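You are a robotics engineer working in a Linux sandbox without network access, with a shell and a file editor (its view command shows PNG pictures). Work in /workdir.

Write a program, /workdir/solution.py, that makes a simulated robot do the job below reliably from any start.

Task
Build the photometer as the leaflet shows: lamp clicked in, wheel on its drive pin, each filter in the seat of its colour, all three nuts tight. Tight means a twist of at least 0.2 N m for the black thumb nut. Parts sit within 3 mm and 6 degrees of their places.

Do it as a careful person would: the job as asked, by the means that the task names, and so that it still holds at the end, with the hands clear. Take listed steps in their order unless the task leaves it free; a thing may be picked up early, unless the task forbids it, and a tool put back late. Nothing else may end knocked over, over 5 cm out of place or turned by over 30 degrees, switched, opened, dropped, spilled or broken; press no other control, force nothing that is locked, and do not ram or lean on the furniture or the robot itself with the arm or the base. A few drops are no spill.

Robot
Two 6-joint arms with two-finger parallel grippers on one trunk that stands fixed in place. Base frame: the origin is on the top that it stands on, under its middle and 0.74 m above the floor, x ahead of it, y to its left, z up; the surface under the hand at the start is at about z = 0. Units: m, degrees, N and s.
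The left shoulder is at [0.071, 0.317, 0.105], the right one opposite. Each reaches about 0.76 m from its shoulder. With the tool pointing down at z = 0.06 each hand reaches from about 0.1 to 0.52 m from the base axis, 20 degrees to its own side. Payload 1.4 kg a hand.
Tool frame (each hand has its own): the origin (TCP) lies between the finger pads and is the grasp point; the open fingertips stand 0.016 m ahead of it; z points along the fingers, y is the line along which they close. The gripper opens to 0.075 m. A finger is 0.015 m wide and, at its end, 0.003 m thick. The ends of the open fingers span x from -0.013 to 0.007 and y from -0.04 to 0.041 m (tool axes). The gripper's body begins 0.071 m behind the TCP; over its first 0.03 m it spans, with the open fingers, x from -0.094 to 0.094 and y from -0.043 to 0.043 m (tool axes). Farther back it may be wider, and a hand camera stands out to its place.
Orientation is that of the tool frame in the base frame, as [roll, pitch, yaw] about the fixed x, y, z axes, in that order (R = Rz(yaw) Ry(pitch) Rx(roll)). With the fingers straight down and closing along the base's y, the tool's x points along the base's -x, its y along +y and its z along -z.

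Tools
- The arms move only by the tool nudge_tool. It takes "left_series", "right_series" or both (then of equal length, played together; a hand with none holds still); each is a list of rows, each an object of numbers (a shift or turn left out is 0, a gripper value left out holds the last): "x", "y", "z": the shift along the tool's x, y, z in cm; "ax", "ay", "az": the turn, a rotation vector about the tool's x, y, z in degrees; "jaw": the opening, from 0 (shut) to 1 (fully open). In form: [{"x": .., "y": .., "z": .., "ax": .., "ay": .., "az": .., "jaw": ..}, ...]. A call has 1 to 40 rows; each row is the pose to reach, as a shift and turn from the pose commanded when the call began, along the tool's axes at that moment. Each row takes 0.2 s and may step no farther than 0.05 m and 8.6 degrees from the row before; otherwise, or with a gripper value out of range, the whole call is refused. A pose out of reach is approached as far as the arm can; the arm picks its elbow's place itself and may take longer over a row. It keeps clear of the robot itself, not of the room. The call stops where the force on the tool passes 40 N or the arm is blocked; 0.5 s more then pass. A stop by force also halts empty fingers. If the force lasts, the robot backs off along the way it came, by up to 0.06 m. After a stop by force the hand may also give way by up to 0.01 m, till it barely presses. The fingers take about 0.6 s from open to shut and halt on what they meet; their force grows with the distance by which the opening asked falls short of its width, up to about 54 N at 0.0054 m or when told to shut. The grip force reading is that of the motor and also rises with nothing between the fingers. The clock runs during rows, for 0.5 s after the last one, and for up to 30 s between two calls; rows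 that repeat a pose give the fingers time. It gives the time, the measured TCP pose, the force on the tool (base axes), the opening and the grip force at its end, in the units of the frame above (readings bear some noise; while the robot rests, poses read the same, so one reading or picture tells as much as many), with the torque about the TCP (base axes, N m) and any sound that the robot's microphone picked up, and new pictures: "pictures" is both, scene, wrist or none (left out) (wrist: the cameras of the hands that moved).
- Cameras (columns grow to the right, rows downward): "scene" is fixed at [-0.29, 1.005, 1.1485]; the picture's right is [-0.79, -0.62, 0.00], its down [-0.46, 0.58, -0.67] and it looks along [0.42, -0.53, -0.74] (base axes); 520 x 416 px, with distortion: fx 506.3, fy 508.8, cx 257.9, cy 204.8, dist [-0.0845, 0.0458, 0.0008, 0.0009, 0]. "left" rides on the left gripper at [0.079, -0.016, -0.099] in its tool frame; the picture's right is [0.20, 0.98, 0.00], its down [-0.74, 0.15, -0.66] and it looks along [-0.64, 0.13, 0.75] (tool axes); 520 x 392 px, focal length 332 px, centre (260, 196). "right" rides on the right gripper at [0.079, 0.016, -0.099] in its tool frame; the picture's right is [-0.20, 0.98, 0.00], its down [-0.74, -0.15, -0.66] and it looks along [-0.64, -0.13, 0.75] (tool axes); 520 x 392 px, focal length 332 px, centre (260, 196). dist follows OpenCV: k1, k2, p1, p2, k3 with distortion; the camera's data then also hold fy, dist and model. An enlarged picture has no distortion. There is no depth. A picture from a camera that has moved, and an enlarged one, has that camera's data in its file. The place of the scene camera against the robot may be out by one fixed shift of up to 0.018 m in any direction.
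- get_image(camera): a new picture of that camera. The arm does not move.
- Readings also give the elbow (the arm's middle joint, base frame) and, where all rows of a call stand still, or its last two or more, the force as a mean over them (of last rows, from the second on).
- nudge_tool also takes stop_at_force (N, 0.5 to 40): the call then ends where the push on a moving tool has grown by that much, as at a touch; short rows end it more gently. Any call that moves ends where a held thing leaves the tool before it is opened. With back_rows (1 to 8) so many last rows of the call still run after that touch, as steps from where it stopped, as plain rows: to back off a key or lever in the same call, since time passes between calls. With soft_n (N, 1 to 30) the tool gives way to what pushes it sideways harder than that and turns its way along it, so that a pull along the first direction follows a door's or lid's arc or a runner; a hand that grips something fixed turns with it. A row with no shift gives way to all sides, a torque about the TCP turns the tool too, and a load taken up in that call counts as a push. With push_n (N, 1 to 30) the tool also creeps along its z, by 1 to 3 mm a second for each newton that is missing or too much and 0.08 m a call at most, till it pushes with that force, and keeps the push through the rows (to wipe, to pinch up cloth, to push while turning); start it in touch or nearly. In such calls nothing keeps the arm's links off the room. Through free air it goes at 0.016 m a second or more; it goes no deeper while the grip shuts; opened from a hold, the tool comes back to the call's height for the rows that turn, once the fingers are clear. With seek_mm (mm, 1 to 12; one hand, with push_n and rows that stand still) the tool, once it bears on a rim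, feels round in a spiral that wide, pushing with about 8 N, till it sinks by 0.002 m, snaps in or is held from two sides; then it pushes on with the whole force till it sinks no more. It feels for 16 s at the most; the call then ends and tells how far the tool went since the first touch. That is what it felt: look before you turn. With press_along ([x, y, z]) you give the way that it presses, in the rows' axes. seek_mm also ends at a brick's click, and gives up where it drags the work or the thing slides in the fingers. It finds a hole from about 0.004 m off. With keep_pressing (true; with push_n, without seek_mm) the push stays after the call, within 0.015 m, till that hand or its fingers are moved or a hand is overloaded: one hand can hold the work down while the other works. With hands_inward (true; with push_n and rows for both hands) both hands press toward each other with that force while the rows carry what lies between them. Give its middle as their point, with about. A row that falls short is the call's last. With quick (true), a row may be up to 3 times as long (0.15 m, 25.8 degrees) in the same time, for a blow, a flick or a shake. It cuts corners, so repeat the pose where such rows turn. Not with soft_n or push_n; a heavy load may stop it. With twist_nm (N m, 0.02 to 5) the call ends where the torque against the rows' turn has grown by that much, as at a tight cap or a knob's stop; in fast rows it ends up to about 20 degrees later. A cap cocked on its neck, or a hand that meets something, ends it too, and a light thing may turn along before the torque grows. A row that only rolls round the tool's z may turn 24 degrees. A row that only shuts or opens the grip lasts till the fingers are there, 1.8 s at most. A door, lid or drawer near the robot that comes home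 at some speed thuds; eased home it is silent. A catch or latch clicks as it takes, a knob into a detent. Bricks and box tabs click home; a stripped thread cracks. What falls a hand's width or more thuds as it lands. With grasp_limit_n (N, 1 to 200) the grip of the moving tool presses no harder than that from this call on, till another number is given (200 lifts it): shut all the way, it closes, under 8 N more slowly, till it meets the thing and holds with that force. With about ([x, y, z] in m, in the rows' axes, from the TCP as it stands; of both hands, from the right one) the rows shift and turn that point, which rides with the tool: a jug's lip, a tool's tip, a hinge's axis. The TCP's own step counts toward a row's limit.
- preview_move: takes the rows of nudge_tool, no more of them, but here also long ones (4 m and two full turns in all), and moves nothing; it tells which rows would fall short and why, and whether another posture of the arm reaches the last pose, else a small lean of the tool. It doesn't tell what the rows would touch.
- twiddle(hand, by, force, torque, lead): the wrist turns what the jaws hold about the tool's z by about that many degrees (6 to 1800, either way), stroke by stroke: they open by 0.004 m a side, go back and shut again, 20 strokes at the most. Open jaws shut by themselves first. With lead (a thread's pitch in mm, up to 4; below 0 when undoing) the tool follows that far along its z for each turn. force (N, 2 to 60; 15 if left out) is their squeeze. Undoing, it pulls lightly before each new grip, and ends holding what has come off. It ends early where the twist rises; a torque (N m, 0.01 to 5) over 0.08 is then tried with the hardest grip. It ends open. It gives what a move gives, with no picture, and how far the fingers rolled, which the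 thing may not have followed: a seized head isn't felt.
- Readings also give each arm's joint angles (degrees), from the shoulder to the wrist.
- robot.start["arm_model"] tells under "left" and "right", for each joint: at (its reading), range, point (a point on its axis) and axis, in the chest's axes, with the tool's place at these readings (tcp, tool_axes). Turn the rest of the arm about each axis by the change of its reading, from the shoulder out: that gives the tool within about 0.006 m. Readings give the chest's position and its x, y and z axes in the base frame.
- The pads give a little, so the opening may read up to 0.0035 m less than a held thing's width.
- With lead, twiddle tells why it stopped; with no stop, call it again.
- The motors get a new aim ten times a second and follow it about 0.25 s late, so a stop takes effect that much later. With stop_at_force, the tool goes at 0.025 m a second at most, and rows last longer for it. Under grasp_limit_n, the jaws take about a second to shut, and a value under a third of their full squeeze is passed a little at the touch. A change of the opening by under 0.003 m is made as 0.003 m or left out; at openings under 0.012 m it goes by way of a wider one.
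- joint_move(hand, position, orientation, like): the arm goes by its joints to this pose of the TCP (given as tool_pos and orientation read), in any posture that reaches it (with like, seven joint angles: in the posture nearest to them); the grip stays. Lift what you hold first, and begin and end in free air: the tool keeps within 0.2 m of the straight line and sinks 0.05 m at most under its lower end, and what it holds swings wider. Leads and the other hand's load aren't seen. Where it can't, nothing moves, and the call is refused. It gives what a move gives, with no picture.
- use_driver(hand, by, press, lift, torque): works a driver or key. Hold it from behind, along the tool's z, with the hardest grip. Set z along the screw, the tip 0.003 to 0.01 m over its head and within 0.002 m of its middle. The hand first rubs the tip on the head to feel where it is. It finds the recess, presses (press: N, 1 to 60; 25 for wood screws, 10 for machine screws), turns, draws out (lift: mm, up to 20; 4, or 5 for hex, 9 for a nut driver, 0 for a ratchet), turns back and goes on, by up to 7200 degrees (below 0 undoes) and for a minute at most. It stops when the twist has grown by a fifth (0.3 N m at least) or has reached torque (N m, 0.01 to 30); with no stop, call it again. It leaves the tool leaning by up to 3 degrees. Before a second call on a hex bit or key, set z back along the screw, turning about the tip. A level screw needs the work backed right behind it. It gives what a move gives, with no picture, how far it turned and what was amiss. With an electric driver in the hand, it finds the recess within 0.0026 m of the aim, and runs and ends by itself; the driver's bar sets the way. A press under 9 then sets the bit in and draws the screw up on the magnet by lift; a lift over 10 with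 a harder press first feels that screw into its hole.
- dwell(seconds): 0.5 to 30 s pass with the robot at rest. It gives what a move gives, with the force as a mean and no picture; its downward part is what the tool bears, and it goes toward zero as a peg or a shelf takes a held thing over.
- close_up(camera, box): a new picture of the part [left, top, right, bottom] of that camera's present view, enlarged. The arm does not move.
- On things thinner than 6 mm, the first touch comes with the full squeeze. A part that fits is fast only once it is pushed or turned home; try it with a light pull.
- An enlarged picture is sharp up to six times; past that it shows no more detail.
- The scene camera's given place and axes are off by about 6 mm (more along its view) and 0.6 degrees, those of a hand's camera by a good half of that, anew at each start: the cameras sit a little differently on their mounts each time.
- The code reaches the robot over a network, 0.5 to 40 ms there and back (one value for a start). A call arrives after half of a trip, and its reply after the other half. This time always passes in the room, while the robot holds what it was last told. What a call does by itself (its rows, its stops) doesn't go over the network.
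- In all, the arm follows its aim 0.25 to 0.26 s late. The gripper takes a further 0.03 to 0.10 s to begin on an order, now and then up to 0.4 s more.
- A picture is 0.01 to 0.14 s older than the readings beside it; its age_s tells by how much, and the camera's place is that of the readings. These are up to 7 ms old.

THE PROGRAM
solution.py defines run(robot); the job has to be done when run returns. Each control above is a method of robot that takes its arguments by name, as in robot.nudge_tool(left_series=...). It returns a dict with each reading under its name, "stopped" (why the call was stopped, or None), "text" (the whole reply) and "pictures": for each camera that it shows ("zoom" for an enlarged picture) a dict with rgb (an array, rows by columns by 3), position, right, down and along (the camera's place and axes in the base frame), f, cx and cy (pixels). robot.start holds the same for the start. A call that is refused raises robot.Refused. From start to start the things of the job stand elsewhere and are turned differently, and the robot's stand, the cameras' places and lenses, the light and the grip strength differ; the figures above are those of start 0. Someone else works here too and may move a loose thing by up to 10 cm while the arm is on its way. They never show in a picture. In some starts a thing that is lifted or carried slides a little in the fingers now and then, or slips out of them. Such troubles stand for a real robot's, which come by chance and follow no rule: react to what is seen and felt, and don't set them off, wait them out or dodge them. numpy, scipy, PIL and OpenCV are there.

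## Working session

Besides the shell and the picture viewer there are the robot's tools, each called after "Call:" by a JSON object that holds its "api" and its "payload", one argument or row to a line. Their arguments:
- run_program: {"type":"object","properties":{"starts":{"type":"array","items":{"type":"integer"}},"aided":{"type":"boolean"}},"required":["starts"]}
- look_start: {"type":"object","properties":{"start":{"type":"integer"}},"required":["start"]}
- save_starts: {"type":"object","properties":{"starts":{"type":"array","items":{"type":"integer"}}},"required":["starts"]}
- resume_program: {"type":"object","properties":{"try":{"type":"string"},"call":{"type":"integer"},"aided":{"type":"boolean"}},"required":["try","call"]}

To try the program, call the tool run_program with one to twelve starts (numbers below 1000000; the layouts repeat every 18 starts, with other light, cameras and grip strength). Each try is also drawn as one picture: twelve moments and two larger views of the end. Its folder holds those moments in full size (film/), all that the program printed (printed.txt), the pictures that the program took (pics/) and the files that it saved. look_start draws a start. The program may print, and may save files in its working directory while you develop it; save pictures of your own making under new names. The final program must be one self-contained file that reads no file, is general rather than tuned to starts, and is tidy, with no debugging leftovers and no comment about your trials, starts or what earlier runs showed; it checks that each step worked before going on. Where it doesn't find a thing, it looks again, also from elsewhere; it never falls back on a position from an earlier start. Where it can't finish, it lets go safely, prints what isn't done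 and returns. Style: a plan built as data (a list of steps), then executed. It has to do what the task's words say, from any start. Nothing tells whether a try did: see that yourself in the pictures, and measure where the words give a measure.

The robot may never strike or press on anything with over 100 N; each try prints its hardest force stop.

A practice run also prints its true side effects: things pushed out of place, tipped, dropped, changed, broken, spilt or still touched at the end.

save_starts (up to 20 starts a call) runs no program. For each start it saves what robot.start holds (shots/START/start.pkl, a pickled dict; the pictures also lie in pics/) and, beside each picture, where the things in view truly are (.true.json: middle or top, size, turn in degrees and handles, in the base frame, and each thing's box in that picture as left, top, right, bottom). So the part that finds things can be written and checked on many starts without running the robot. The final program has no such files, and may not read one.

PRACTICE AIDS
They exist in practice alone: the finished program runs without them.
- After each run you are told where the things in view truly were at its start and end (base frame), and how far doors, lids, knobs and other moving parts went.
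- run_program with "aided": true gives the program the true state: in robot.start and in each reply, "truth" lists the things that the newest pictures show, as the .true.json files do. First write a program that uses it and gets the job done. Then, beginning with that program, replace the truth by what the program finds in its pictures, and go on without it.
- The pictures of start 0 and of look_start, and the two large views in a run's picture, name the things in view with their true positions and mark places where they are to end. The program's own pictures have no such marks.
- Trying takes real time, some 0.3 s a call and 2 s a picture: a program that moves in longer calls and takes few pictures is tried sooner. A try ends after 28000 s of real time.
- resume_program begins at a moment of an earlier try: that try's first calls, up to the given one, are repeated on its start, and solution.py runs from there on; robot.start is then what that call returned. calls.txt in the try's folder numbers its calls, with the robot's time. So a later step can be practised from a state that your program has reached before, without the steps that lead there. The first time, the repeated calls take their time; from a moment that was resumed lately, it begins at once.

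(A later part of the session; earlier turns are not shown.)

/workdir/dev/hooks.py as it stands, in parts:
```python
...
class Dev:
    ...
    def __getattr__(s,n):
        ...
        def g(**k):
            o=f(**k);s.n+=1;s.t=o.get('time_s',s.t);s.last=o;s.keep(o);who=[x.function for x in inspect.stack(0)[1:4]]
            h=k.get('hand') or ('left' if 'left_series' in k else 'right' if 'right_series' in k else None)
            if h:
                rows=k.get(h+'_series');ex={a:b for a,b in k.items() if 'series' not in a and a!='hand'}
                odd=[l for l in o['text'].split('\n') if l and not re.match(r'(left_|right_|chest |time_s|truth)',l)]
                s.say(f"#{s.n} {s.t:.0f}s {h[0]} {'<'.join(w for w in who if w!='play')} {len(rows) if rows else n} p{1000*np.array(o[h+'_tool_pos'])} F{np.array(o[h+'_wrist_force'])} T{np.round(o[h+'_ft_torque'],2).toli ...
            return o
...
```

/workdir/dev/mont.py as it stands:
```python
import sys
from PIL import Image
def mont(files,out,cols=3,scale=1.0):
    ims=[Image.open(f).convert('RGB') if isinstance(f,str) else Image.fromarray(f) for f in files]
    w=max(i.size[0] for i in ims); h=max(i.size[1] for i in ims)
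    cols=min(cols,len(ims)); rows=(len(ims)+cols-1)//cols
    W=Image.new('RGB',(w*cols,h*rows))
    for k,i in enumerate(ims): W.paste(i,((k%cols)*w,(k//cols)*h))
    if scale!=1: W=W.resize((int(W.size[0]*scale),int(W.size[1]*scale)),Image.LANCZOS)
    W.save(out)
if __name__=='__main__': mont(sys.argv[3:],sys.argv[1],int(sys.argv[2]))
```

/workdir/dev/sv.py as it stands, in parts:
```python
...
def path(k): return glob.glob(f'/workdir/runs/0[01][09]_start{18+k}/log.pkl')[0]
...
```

```bash
cd /workdir; sed -i 's/(left_|right_|chest |time_s|truth)/(left|right|chest |time_s|truth)/' dev/hooks.py; grep -v 'rest\|tour' runs/013_start26/log.txt | sed 's/right joints allow.*//' | cut -c1-200 | grep -B9 -A9 set_fingers; ls runs/013_start18/pics | tail -3; python3 - <<'E'
import sys,glob;sys.path.insert(0,'dev')
from mont import mont
mont(['runs/013_start18/ov/37.jpg','runs/013_start18/ov/40.jpg',sorted(glob.glob('runs/013_start18/pics/*zoom*.png'))[-1],'runs/013_start21/ov/38.jpg','runs/013_start21/ov/39.jpg',sorted(glob.glob('runs/013_start26/pics/*zoom*.png'))[-1]],'v/a.png',3)
E
```

```text
#95 173s l travel<park 39 p[292.6 508.1 322.2] F[2.5 1.3 0.9] T[0.04, -0.02, -0.11] o75.0  left joints allow a turn about the tool's z of: [40.0, 0.0]
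#96 179s r travel<take 28 p[ 290.3 -504.7  101.3] F[ 0.8 -0.3  1.4] T[0.05, 0.02, -0.01] o34.0  
  fit35 measure lamp plug q0.85 n104 at[ 281.9 -509.1    2.6] d[0.  0.2 0.5 0.  0.  0. ]
  fit36 measure lamp plug q0.97 n104 at[ 281.2 -509.6    4.8] d[-0.8 -0.4  2.2 -0.1  0.   0. ]
#100 182s r move<take 6 p[ 291.5 -513.8   50.2] F[0.5 1.9 1.9] T[0.09, 0.03, -0.03] o34.0  
#101 183s r move<take 2 p[ 291.2 -515.4   46.7] F[-1.5  1.6  1.4] T[0.05, 0.0, -0.05] o34.0  
  fit37 measure lamp plug q0.95 n105 at[ 280.4 -511.6    5.1] d[-0.7 -2.   0.2 -0.2 -0.   0. ]
#103 185s r move<take 4 p[ 289.2 -517.6   32. ] F[0.3 0.8 1.4] T[0.07, 0.02, -0.04] o34.0  
#104 186s r move<settle 2 p[ 289.5 -517.5   28.2] F[0.9 0.1 1.4] T[0.04, 0.01, -0.04] o34.0  
#105 188s r set_fingers<take 1 p[ 288.8 -517.3   27.2] F[ 2.8 -1.7  2.6] T[0.04, -0.02, -0.07] o16.8 {'grasp_limit_n': 40} 
#106 189s r move<take 5 p[ 290.2 -518.7   50.8] F[ 1.1 -0.1 -3.4] T[0.01, -0.03, -0.03] o16.8  
#107 194s r travel<bring 21 p[ 335.3 -321.4   79.6] F[ 3.6  0.1 -0.2] T[0.0, -0.04, 0.05] o16.8  
#108 195s r move<bring 2 p[ 333.  -321.7   72.8] F[ 2.2 -1.4  1.2] T[0.02, 0.02, 0.03] o16.8  
  fit38 line_up lamp plug q0.94 n65 at[ 320.3 -319.9   52.8] d[-0.2 -0.1 -0.2 -0.2  0.2 -0. ]
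  fit39 line_up base q0.89 n369 at[ 323.7 -302.5   -0. ] d[ 0.1 -0.8 -0.   0.1 -0.2 -0.1]
#111 196s r move<settle 2 p[ 336.9 -321.1   66.8] F[-0.6  0.2  2.2] T[0.07, 0.05, 0.05] o16.8  
  fit40 line_up lamp plug q0.94 n65 at[ 324.3 -319.5   46.7] d[ 0.  0.  0. -0.  0. -0.]
  fit41 line_up base q0.89 n354 at[ 323.6 -301.6   -0.4] d[ 0.   0.1 -0.4  0.  -0.2  0.1]
#114 197s r move<bring 3 p[ 337.9 -320.8   62.5] F[-0.1 -1.3  1.9] T[0.05, 0.0, 0.01] o16.8  
132_zoom.png
143_zoom.json
143_zoom.png
```

View /workdir/v/a.png

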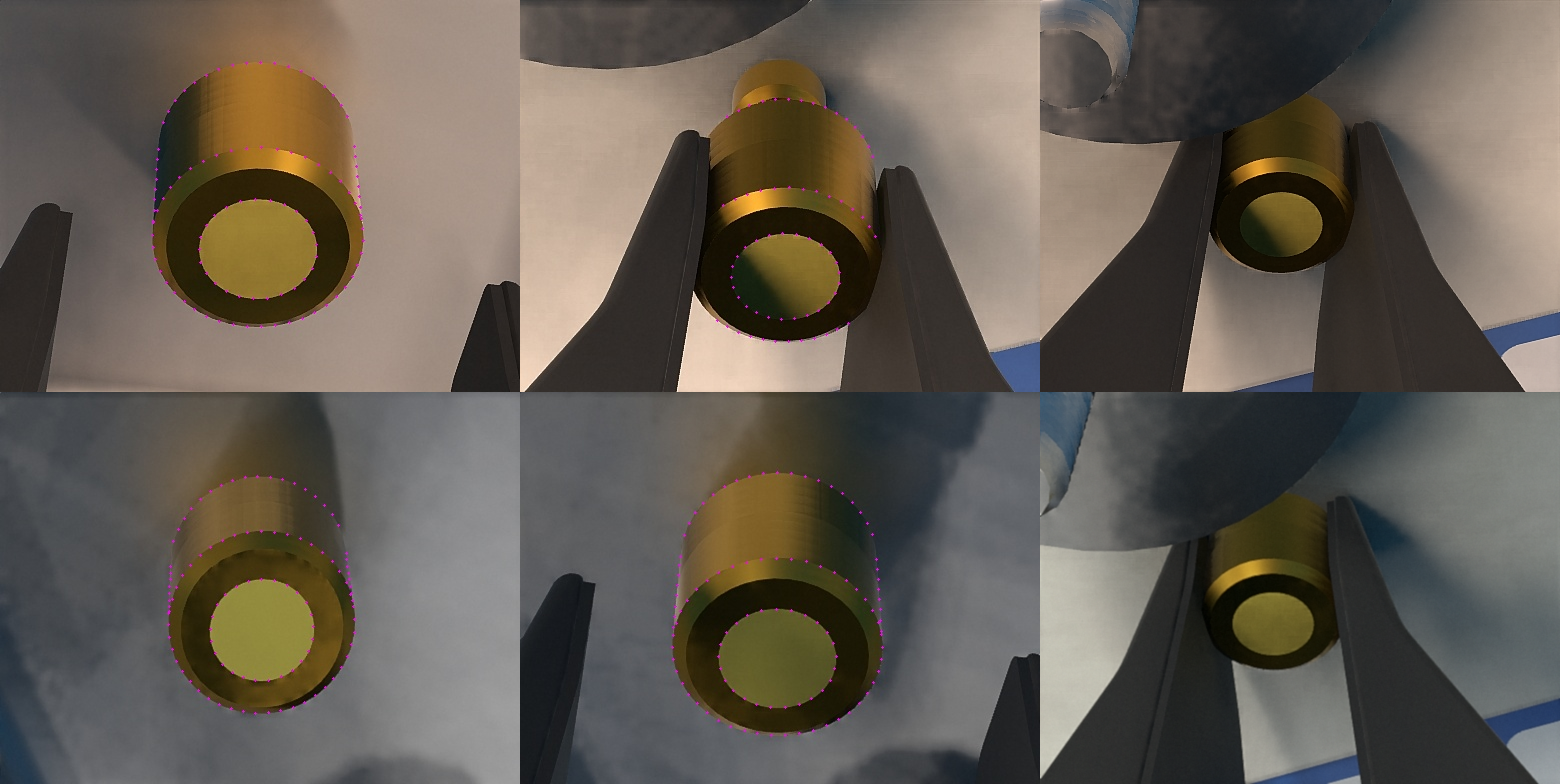

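```bash
cd /workdir; ls dev dev/src; wc -l dev/src/*; cat dev/build.sh; cat dev/hooks.py
```

```text
dev:
__pycache__
an1.py
an2.py
ba.py
ba_base.py
ba_parts.py
ba_parts2.py
base_fit.pkl
basefits.pkl
build.sh
cal7.pkl
calfits.pkl
colours.pkl
common.py
ds.py
foot.py
full.py
hooks.py
k1.py
kin0.py
lib.py
maximg.pkl
mont.py
spots.pkl
src
survcal.pkl
sv.py
t1.py
t10.py
t11.py
t12.py
t13.py
t14.py
t15.py
t16.py
t2.py
t3.py
t4.py
t5.py
t6.py
t7.py
t8.py
t9.py
truth.pkl
x0.py

dev/src:
00_head.py
10_geometry.py
20_things.py
30_vision.py
35_finding.py
40_arm.py
45_moves.py
50_plan.py
60_builder.py
   17 dev/src/00_head.py
  141 dev/src/10_geometry.py
  162 dev/src/20_things.py
  244 dev/src/30_vision.py
   57 dev/src/35_finding.py
  127 dev/src/40_arm.py
  182 dev/src/45_moves.py
   76 dev/src/50_plan.py
  166 dev/src/60_builder.py
 1172 total
#!/bin/sh
cat /workdir/dev/src/[0-8]*.py > /workdir/dev/lib.py
cat /workdir/dev/src/*.py > /workdir/dev/full.py
"""development hooks: log calls, fits and overlays"""
import numpy as np,time,os,pickle,cv2,inspect,re
np.set_printoptions(precision=1,suppress=True,linewidth=200)
class Dev:
    def __init__(s,robot,M,overlays=True):
        s.r=robot;s.M=M;s.start=robot.start;s.f=open('log.txt','w',buffering=1);s.n=0;s.t=0;s.k=0;s.t0=time.time();s.truth={};s.calls=[];os.makedirs('ov',exist_ok=True);s.keep(robot.start)
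        fit0=M.fit;names={id(k.shape):k.name for k in [M.BASE]+[st.kind for st in M.PLAN]}
        def fit(shape,guess,spread,pictures,others=(),margin=2.0):
            F=fit0(shape,guess,spread,pictures,others,margin);who=inspect.stack(0)[1].function
            if who not in('sightings','find_base','add_fingers') or (who=='find_base' and F.quality>.6):
                d=M.twist_of(M.inv(guess)@F.pose);d[:3]=F.pose[:3,3]-guess[:3,3];d[3:]/=M.DEG;s.k+=1
                s.say(f'  fit{s.k} {who} {names.get(id(shape))} q{F.quality:.2f} n{F.count} at{F.pose[:3,3]} d{d}')
                if overlays and who!='find_base':
                    ims=[]
                    for p in pictures:
                        im=p.data['rgb'].copy()
                        for x,y in M.Outline(p,shape,F.pose,others,margin).pixels: cv2.circle(im,(int(round(x)),int(round(y))),1,(255,0,255),-1)
                        ims.append(cv2.resize(im,(520,392)))
                    cv2.imwrite(f'ov/{s.k}.jpg',np.hstack(ims)[...,::-1]);pickle.dump((names.get(id(shape)),guess,spread,[(p.eye,p.hand[1],p.hand[0].blocks,p.grey,dict(p.data,rgb=cv2.imencode('.png',p.data['rgb'])[1])) for p in pictures],[(names.get(id(a)),b) for a,b in others],margin),open(f'ov/{s.k}.pkl','wb'))
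            return F
        M.fit=fit
    def say(s,*a): print(*a,file=s.f)
    def keep(s,o):
        for t in o.get('truth') or []: s.truth[t['name'],tuple(t['centre'])]=t
    def __getattr__(s,n):
        f=getattr(s.r,n)
        def g(**k):
            o=f(**k);s.n+=1;s.t=o.get('time_s',s.t);s.last=o;s.keep(o);who=[x.function for x in inspect.stack(0)[1:4]]
            h=k.get('hand') or ('left' if 'left_series' in k else 'right' if 'right_series' in k else None)
            if h:
                rows=k.get(h+'_series');ex={a:b for a,b in k.items() if 'series' not in a and a!='hand'}
                odd=[l for l in o['text'].split('\n') if l and not re.match(r'(left|right|chest |time_s|truth)',l)]
                s.say(f"#{s.n} {s.t:.0f}s {h[0]} {'<'.join(w for w in who if w!='play')} {len(rows) if rows else n} p{1000*np.array(o[h+'_tool_pos'])} F{np.array(o[h+'_wrist_force'])} T{np.round(o[h+'_ft_torque'],2).tolist()} o{1000*o[h+'_opening']:.1f}",ex or '',*[l[:300] for l in odd])
            return o
        return g
```

```bash
cd /workdir/dev/src; cat 00_head.py 10_geometry.py 20_things.py
```

```text
"""Builds the photometer in the leaflet's order, guided by the two hand cameras.

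Lengths are in millimetres, poses are 4 x 4 matrices, and angles are radians
unless they are written as constants times DEG.
"""
from dataclasses import dataclass, field
from functools import cached_property

import cv2
import numpy as np
from numpy.linalg import inv, norm
from scipy.optimize import least_squares
from scipy.spatial import ConvexHull
from scipy.spatial.transform import Rotation

DEG = np.pi / 180


# ------------------------------------------------------------------ geometry

def turn(axis, angle):
    """Pose(s) turned about axis 0, 1 or 2."""
    angle = np.asarray(angle, float)
    i, j = (axis + 1) % 3, (axis + 2) % 3
    pose = np.zeros(angle.shape + (4, 4)) + np.eye(4)
    pose[..., i, i] = pose[..., j, j] = np.cos(angle)
    pose[..., j, i], pose[..., i, j] = np.sin(angle), -np.sin(angle)
    return pose


def shift(x=0.0, y=0.0, z=0.0):
    """Pose(s) shifted without a turn."""
    place = np.stack(np.broadcast_arrays(x, y, z), -1)
    pose = np.zeros(place.shape[:-1] + (4, 4)) + np.eye(4)
    pose[..., :3, 3] = place
    return pose


def twisted(twist):
    """The pose given by a shift and a rotation vector."""
    pose = shift(*twist[:3])
    pose[:3, :3] = Rotation.from_rotvec(twist[3:]).as_matrix()
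    return pose


def twist_of(pose):
    """Shift and rotation vector of one pose or of a row of poses."""
    return np.concatenate([pose[..., :3, 3], Rotation.from_matrix(pose[..., :3, :3]).as_rotvec()], -1)


def carried(pose, points):
    """Points taken from the frame of the pose(s) into the parent frame."""
    return points @ np.swapaxes(pose[..., :3, :3], -1, -2) + pose[..., None, :3, 3]


def yaw_of(pose):
    return np.arctan2(pose[1, 0], pose[0, 0])


def lean_of(pose):
    return np.arccos(np.clip(pose[2, 2], -1, 1))


def levelled(pose):
    return shift(*pose[:3, 3]) @ turn(2, yaw_of(pose))


def wrapped(angle, period=2 * np.pi):
    return (angle + period / 2) % period - period / 2


def circle(radius, z, count, at=(0, 0)):
    angle = np.arange(count) * 2 * np.pi / count
    return np.c_[at[0] + radius * np.cos(angle), at[1] + radius * np.sin(angle), np.full(count, z)]


class Shape:
    """A thing's visible edges and its solid pieces, in its own frame."""

    def __init__(self):
        self.edges = np.zeros((0, 3, 3))  # point, direction, and the side it is seen from
        self.walls, self.drums, self.blocks = [], [], []

    def rim(self, radius, z, facing=0, at=(0, 0)):
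        """A level circle; facing 1 keeps only the half toward the eye, -1 the other half."""
        count = int(np.clip(5 * radius, 20, 100))
        out = circle(1, 0, count)
        return self._add(circle(radius, z, count, at), np.cross([0, 0, 1], out), facing * out)

    def line(self, start, end, facing=(0, 0, 0), step=4):
        span = np.subtract(end, start)
        count = max(3, int(norm(span) / step))
        return self._add(start + np.outer((np.arange(count) + 0.5) / count, span), span / norm(span), facing)

    def wall(self, radius, low, high, at=(0, 0)):
        """The two outlines of an upright cylinder."""
        self.walls.append((np.array(at), radius, np.linspace(low, high, int(4 + (high - low) / 3))))
        return self

    def drum(self, radius, low, high, at=(0, 0)):
        """A solid upright cylinder."""
        self.drums.append((np.array(at), radius, low, high))
        return self

    def block(self, corners):
        """A convex solid."""
        self.blocks.append(np.unique(ConvexHull(corners).equations.round(6), axis=0))
        return self

    def box(self, xs, ys, zs):
        return self.block([(x, y, z) for x in xs for y in ys for z in zs])

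    def _add(self, *columns):
        self.edges = np.concatenate([self.edges, np.stack(np.broadcast_arrays(*columns), 1)])
        return self

    def outline(self, eye):
        """Points and directions of the edges that face the eye and are not hidden by the shape."""
        point, direction, facing = self.edges.transpose(1, 0, 2)
        sight = (eye - point) / norm(eye - point, axis=1, keepdims=True)
        seen = (facing * sight).sum(1) >= 0.08 * norm(facing, axis=1)
        points, directions = [point[seen]], [direction[seen]]
        for at, radius, heights in self.walls:
            away = eye[:2] - at
            for side in (-1, 1):
                angle = np.arctan2(away[1], away[0]) + side * np.arccos(min(1, radius / norm(away)))
                points.append(circle(0, 0, len(heights), at + radius * np.array([np.cos(angle), np.sin(angle)])))
                points[-1][:, 2] = heights
                directions.append(np.tile([0, 0, 1.0], (len(heights), 1)))
        points, directions = np.vstack(points), np.vstack(directions)
        seen = ~self.hides(points, eye, -0.3)
        return points[seen], directions[seen]

    def hides(self, points, eye, margin):
        """Which points have a solid, grown by the margin, between them and the eye."""
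        hidden = np.zeros(len(points), bool)
        ray = eye - points + 1e-9
        for at, radius, low, high in self.drums:
            ends = (np.array([[low - margin], [high + margin]]) - points[:, 2]) / ray[:, 2]
            enter, leave = np.clip(np.sort(ends, 0), 0, 1)
            start = points[:, :2] - at
            nearest = np.clip(-(start * ray[:, :2]).sum(1) / (ray[:, :2] ** 2).sum(1), enter, leave)
            hidden |= (leave > enter) & (norm(start + nearest[:, None] * ray[:, :2], axis=1) < radius + margin)
        for planes in self.blocks:
            rate = ray @ planes[:, :3].T
            crossing = (margin - points @ planes[:, :3].T - planes[:, 3]) / rate
            enter = np.where(rate < 0, crossing, 0).max(1).clip(0)
            hidden |= np.where(rate > 0, crossing, 1).min(1).clip(max=1) > enter
        return hidden

    def distance(self, points):
        """How far each point is, at least, from the solids; below zero inside."""
        gaps = [np.maximum(norm(points[..., :2] - at, axis=-1) - radius,
                           np.maximum(low - points[..., 2], points[..., 2] - high))
                for at, radius, low, high in self.drums]
        gaps += [(points @ planes[:, :3].T + planes[:, 3]).max(-1) for planes in self.blocks]
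        return np.min(gaps, 0)


# -------------------------------------------------------------------- things

SPINDLE, STUD, DRIVE_PIN = (-30, 0), (18, 0), (-30, -22.5)  # on the base
POSTS = ((18, 66), (18, -66))
SEAT_COLOURS = ("red", "orange", "yellow", "green", "teal", "blue", "purple", "white")
SEATS = {colour: tuple(at[:2]) for colour, at in zip(SEAT_COLOURS, circle(48, 0, 8))}  # on the wheel
COLOURS = {  # the ranges of hue, of saturation and of brightness against the table
    "red": ((-8, 9), (0.3, 1), (0.4, 9)), "orange": ((17, 31), (0.3, 1), (0.5, 9)),
    "yellow": ((46, 60), (0.3, 1), (0.6, 9)), "green": ((105, 140), (0.25, 1), (0.3, 9)),
    "teal": ((168, 192), (0.25, 1), (0.4, 9)), "blue": ((226, 245), (0.3, 1), (0.4, 9)),
    "purple": ((272, 298), (0.25, 1), (0.35, 9)), "navy": ((209, 222), (0.35, 1), (0.4, 9)),
    "brass": ((34, 50), (0.3, 1), (0.4, 9)), "lamp": ((46, 75), (0.2, 0.65), (1, 9)),
    "white": ((0, 360), (0, 0.1), (1.05, 9)), "steel": ((0, 360), (0, 0.3), (0.7, 9)),
    "black": ((0, 360), (0, 0.35), (0, 0.6))}


@dataclass(eq=False)
class Kind:
    """What one sort of thing looks like. Its frame lies at the middle of its foot."""
    name: str
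    shape: Shape
    radius: float
    height: float
    rings: list = ()  # (radius, height) of the circles that catch the eye from above
    patches: list = ()  # (colour, points of that colour)
    grip: tuple = ()  # its width where it is gripped, and the fingertips' height above its foot
    ring_at: tuple = (0, 0)
    period: float = 0.0  # the turn after which it looks the same again; 0 if it is round


def base_kind():
    shape = Shape().block([(x * (110 - inset), y * (85 - inset), z) for x in (-1, 1) for y in (-1, 1)
                           for z, inset in ((0, 0), (28, 0), (31.8, 4))])
    for side in (-1, 1):
        shape.line((80.05 + 19.95 * side, -54, 32.2), (80.05 + 19.95 * side, 54, 32.2))
        shape.line((61, 55 * side, 32.2), (99, 55 * side, 32.2))
        for y in (48.65, 19.74, 14.52):
            shape.line((70, y * side, 32.2), (90, y * side, 32.2))
        for y in (-34, 0, 34):
            shape.line((80.12 + 15.32 * side, y - 10, 32.2), (80.12 + 15.32 * side, y + 10, 32.2))
        shape.line((109.6 * side, -75, 30.4), (109.6 * side, 75, 30.4), (-side, 0, 0))
        shape.line((-100, 84.6 * side, 30.4), (100, 84.6 * side, 30.4), (0, -side, 0))
    for at, low, top in ((SPINDLE, 56, 88), (POSTS[0], 32, 100), (POSTS[1], 32, 100)):
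        shape.wall(4, low + 2, top - 18, at).rim(3, top, -1, at).drum(4, low, top - 1, at)
    shape.rim(28, 56, at=SPINDLE).drum(28, 53, 56, SPINDLE).rim(19.85, 32, 1, SPINDLE).drum(20, 32, 53, SPINDLE)
    shape.rim(4, 38, -1, STUD).rim(4.85, 32, 1, STUD).drum(5, 32, 37, STUD)
    frame = [(x, y, 32) for x in (62.4, 97.7) for y in (-40, -17, 17, 40)] + [(80, 52, 32), (80, -52, 32)]
    top = [(x, y, 32) for x in (-95, -70, 45) for y in (-70, -45, 45, 70)]
    return Kind("base", shape, 140, 100, [(28, 56)], [("navy", np.array(frame)), ("white", np.array(top))],
                ring_at=SPINDLE, period=360 * DEG)


def wheel_kind():
    shape = Shape().rim(66, 4, -1).rim(66, 0, 1).drum(66, 0, 4).rim(15, 20).rim(4.55, 20).drum(15, 4, 20)
    shape.rim(5.25, 4.2, at=(0, -22.5))
    patches = [("black", circle(60, 4, 16)[1::2])]
    for colour, at in SEATS.items():
        shape.rim(13.9, 9, -1, at).rim(13.9, 4, 1, at).rim(10.9, 9, at=at).drum(13.9, 4, 9, at)
        patches.append((colour, circle(12.4, 9, 8, at)))
    return Kind("wheel", shape, 66, 20, [(66, 3)], patches, (30, 8), period=360 * DEG)


def bridge_kind():
    shape = Shape().box((-19, 19), (-80, 80), (0, 8)).rim(18.6, 24).rim(16.07, 24).drum(18.6, 8, 24)
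    for side in (-1, 1):
        for z, facing in ((8, -side), (0, side)):
            shape.line((19 * side, -77, z), (19 * side, 77, z), (facing, 0, 0))
            shape.line((-17, 80 * side, z), (17, 80 * side, z), (0, facing, 0))
        shape.rim(4.95, 8, at=(0, 66 * side))
    plate = [(x, y, 8) for x in (-12, 12) for y in (-72, -55, -40, 40, 55, 72)]
    return Kind("bridge", shape, 82, 24, [(18.6, 24), (16, 24)], [("navy", np.array(plate))], (37.2, 12),
                period=180 * DEG)


def filter_kind(colour):
    shape = Shape().rim(10, 15.4).rim(6.94, 16).rim(10, 1.1, 1).wall(10, 2, 14).drum(10, 1.1, 15.4)
    return Kind(colour + " filter", shape, 10, 16, [(10, 15.4)], [(colour, circle(8.4, 16, 12))], (20, 6.5))


BASE, WHEEL, BRIDGE = base_kind(), wheel_kind(), bridge_kind()
FILTERS = {colour: filter_kind(colour) for colour in SEAT_COLOURS}
PLUG = Kind("lamp plug",
            Shape().rim(5, 16.2).rim(9, 14.8).rim(9, 0, 1).wall(9, 1, 13).drum(9, 0, 14.8),
            9, 16, [(9, 14.8), (5, 16.2)], [("lamp", circle(2.5, 16.2, 6)), ("brass", circle(7.3, 16, 10))], (18, 4))
DIFFUSER = Kind("diffuser",
                Shape().rim(13, 13).rim(13, 0, 1).wall(13, 1, 12).drum(13, 0, 13),
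                13, 14, [(13, 13)], [("white", np.vstack([circle(10, 13.5, 8), circle(4, 14, 4)]))], (26, 3.5))
NUT = Kind("thumb nut",
           Shape().rim(7, 16).rim(4.2, 16).rim(12.94, 14.6, -1).rim(12.94, 5.2, 1).drum(12.94, 5.2, 14.6).drum(7, 0, 16),
           13, 16, [(13, 14.6), (7, 16)], [("black", circle(10, 16, 10)), ("brass", circle(5.6, 16, 8))], (26, 4.5))
SPACER = Kind("spacer",
              Shape().rim(9, 48).rim(5.66, 48).rim(9, 0, 1).wall(9, 2, 46).drum(9, 0, 48),
              9, 48, [(9, 48), (5, 48)], [("steel", circle(7.3, 48, 8)), ("black", circle(1.5, 48, 4))], (18, 32))
VIAL = Kind("vial",
            Shape().rim(15.6, 53).rim(14.5, 0, 1).wall(14.5, 2, 28).wall(16, 38, 50).drum(14.5, 0, 36).drum(15.6, 36, 53),
            16, 53, [(15.8, 53)], [("white", np.vstack([circle(12, 53, 8), circle(5, 53, 4)]))], (32, 37))
HOOD = Kind("hood",
            Shape().rim(12, 62.3).rim(23, 60, -1).rim(21, 62, 1).rim(23, 0, 1).wall(23, 2, 58).drum(23, 0, 60),
            23, 62, [(23, 60), (12, 62.3)], [("black", circle(17, 62, 12)), ("steel", circle(6, 62.3, 6))], (46, 42))
POLE = Kind("camera pole", Shape().drum(52, 0, 50).drum(42, 0, 110).drum(35, 0, 200, (-25, 0)).drum(45, 0, 500, (-65, 0)),
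            110, 500)
SHOULDER = Kind("shoulder", Shape().drum(55, 0, 350), 55, 350)

FINGER_SECTIONS = {16.3: (-5, 2.5), 3: (-17, 4.5), -13: (-29, 7), -45: (-44, 19), -71: (-58, 28)}  # z: far x, thickness


def hand_shape(opening):
    """The fingers and what else of the hand its camera sees, in the tool's frame."""
    shape = Shape().box((-60, 12), (-70, 70), (-140, -62))
    for side in (-1, 1):
        for heights in ((16.3, 3, -13), (-13, -45, -71)):
            shape.block([(x, side * (opening / 2 + y), z) for z in heights
                         for x in (7.5, FINGER_SECTIONS[z][0]) for y in (0, FINGER_SECTIONS[z][1])])
    return shape


def hand_points(opening, side):
    """Points all over the hand, in the tool's frame."""
    heights, sections = list(FINGER_SECTIONS)[::-1], np.array(list(FINGER_SECTIONS.values()))[::-1]
    points = []
    for z in (16.3, 12, 8, 3, -2, -8, -13, -21, -29, -37, -45, -58, -71):
        far, thickness = (np.interp(z, heights, column) for column in sections.T)
        points += [(x, sign * (opening / 2 + y), z) for x in np.linspace(far, 7, 4 if z > 0 else 6)
                   for y in (0, thickness) for sign in (-1, 1)]
    points += [(x, y, z) for x in np.linspace(-94, 10, 8) for y in np.linspace(-43, 43, 7) for z in (-71, -101)]
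    camera = np.array([84, -16 if side == "left" else 16, -103])
    points += [camera + (x, y, z) for x in (-15, 15) for y in (-15, 0, 15) for z in (-15, 15)]
    return np.vstack([points, np.linspace(camera, (-10, 0, -140), 6)]
                     + [circle(36, z, 8, (-44, 0)) for z in (-140, -180)])


def open_fingers():
    """The outline of the fully open fingers against the table, in the tool's frame."""
    shape = Shape()
    outside = np.array([(6.29, 39.94, 15.56), (7.36, 44.14, -12.74), (8.29, 54.49, -40)])
    inside = np.array([(5.94, 37.5, 16.2), (-4.9, 37.5, 16.51), (-16.81, 37.5, 3.38), (-28.68, 37.5, -14)])
    for corners in (outside, inside, outside * [1, -1, 1], inside * [1, -1, 1]):
        for start, end in zip(corners, corners[1:]):
            shape.line(start, end, step=1.5)
    return shape


@dataclass(eq=False)
class Thing:
    kind: Kind
    pose: np.ndarray

    @property
    def place(self):
        return self.pose[:3, 3]

    @property
    def solid(self):
        return self.kind.shape, self.pose

    @property
    def points(self):
        return carried(self.pose, self.kind.shape.edges[:, 0])

    def distance(self, points):
        return self.kind.shape.distance(carried(inv(self.pose), points))
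```

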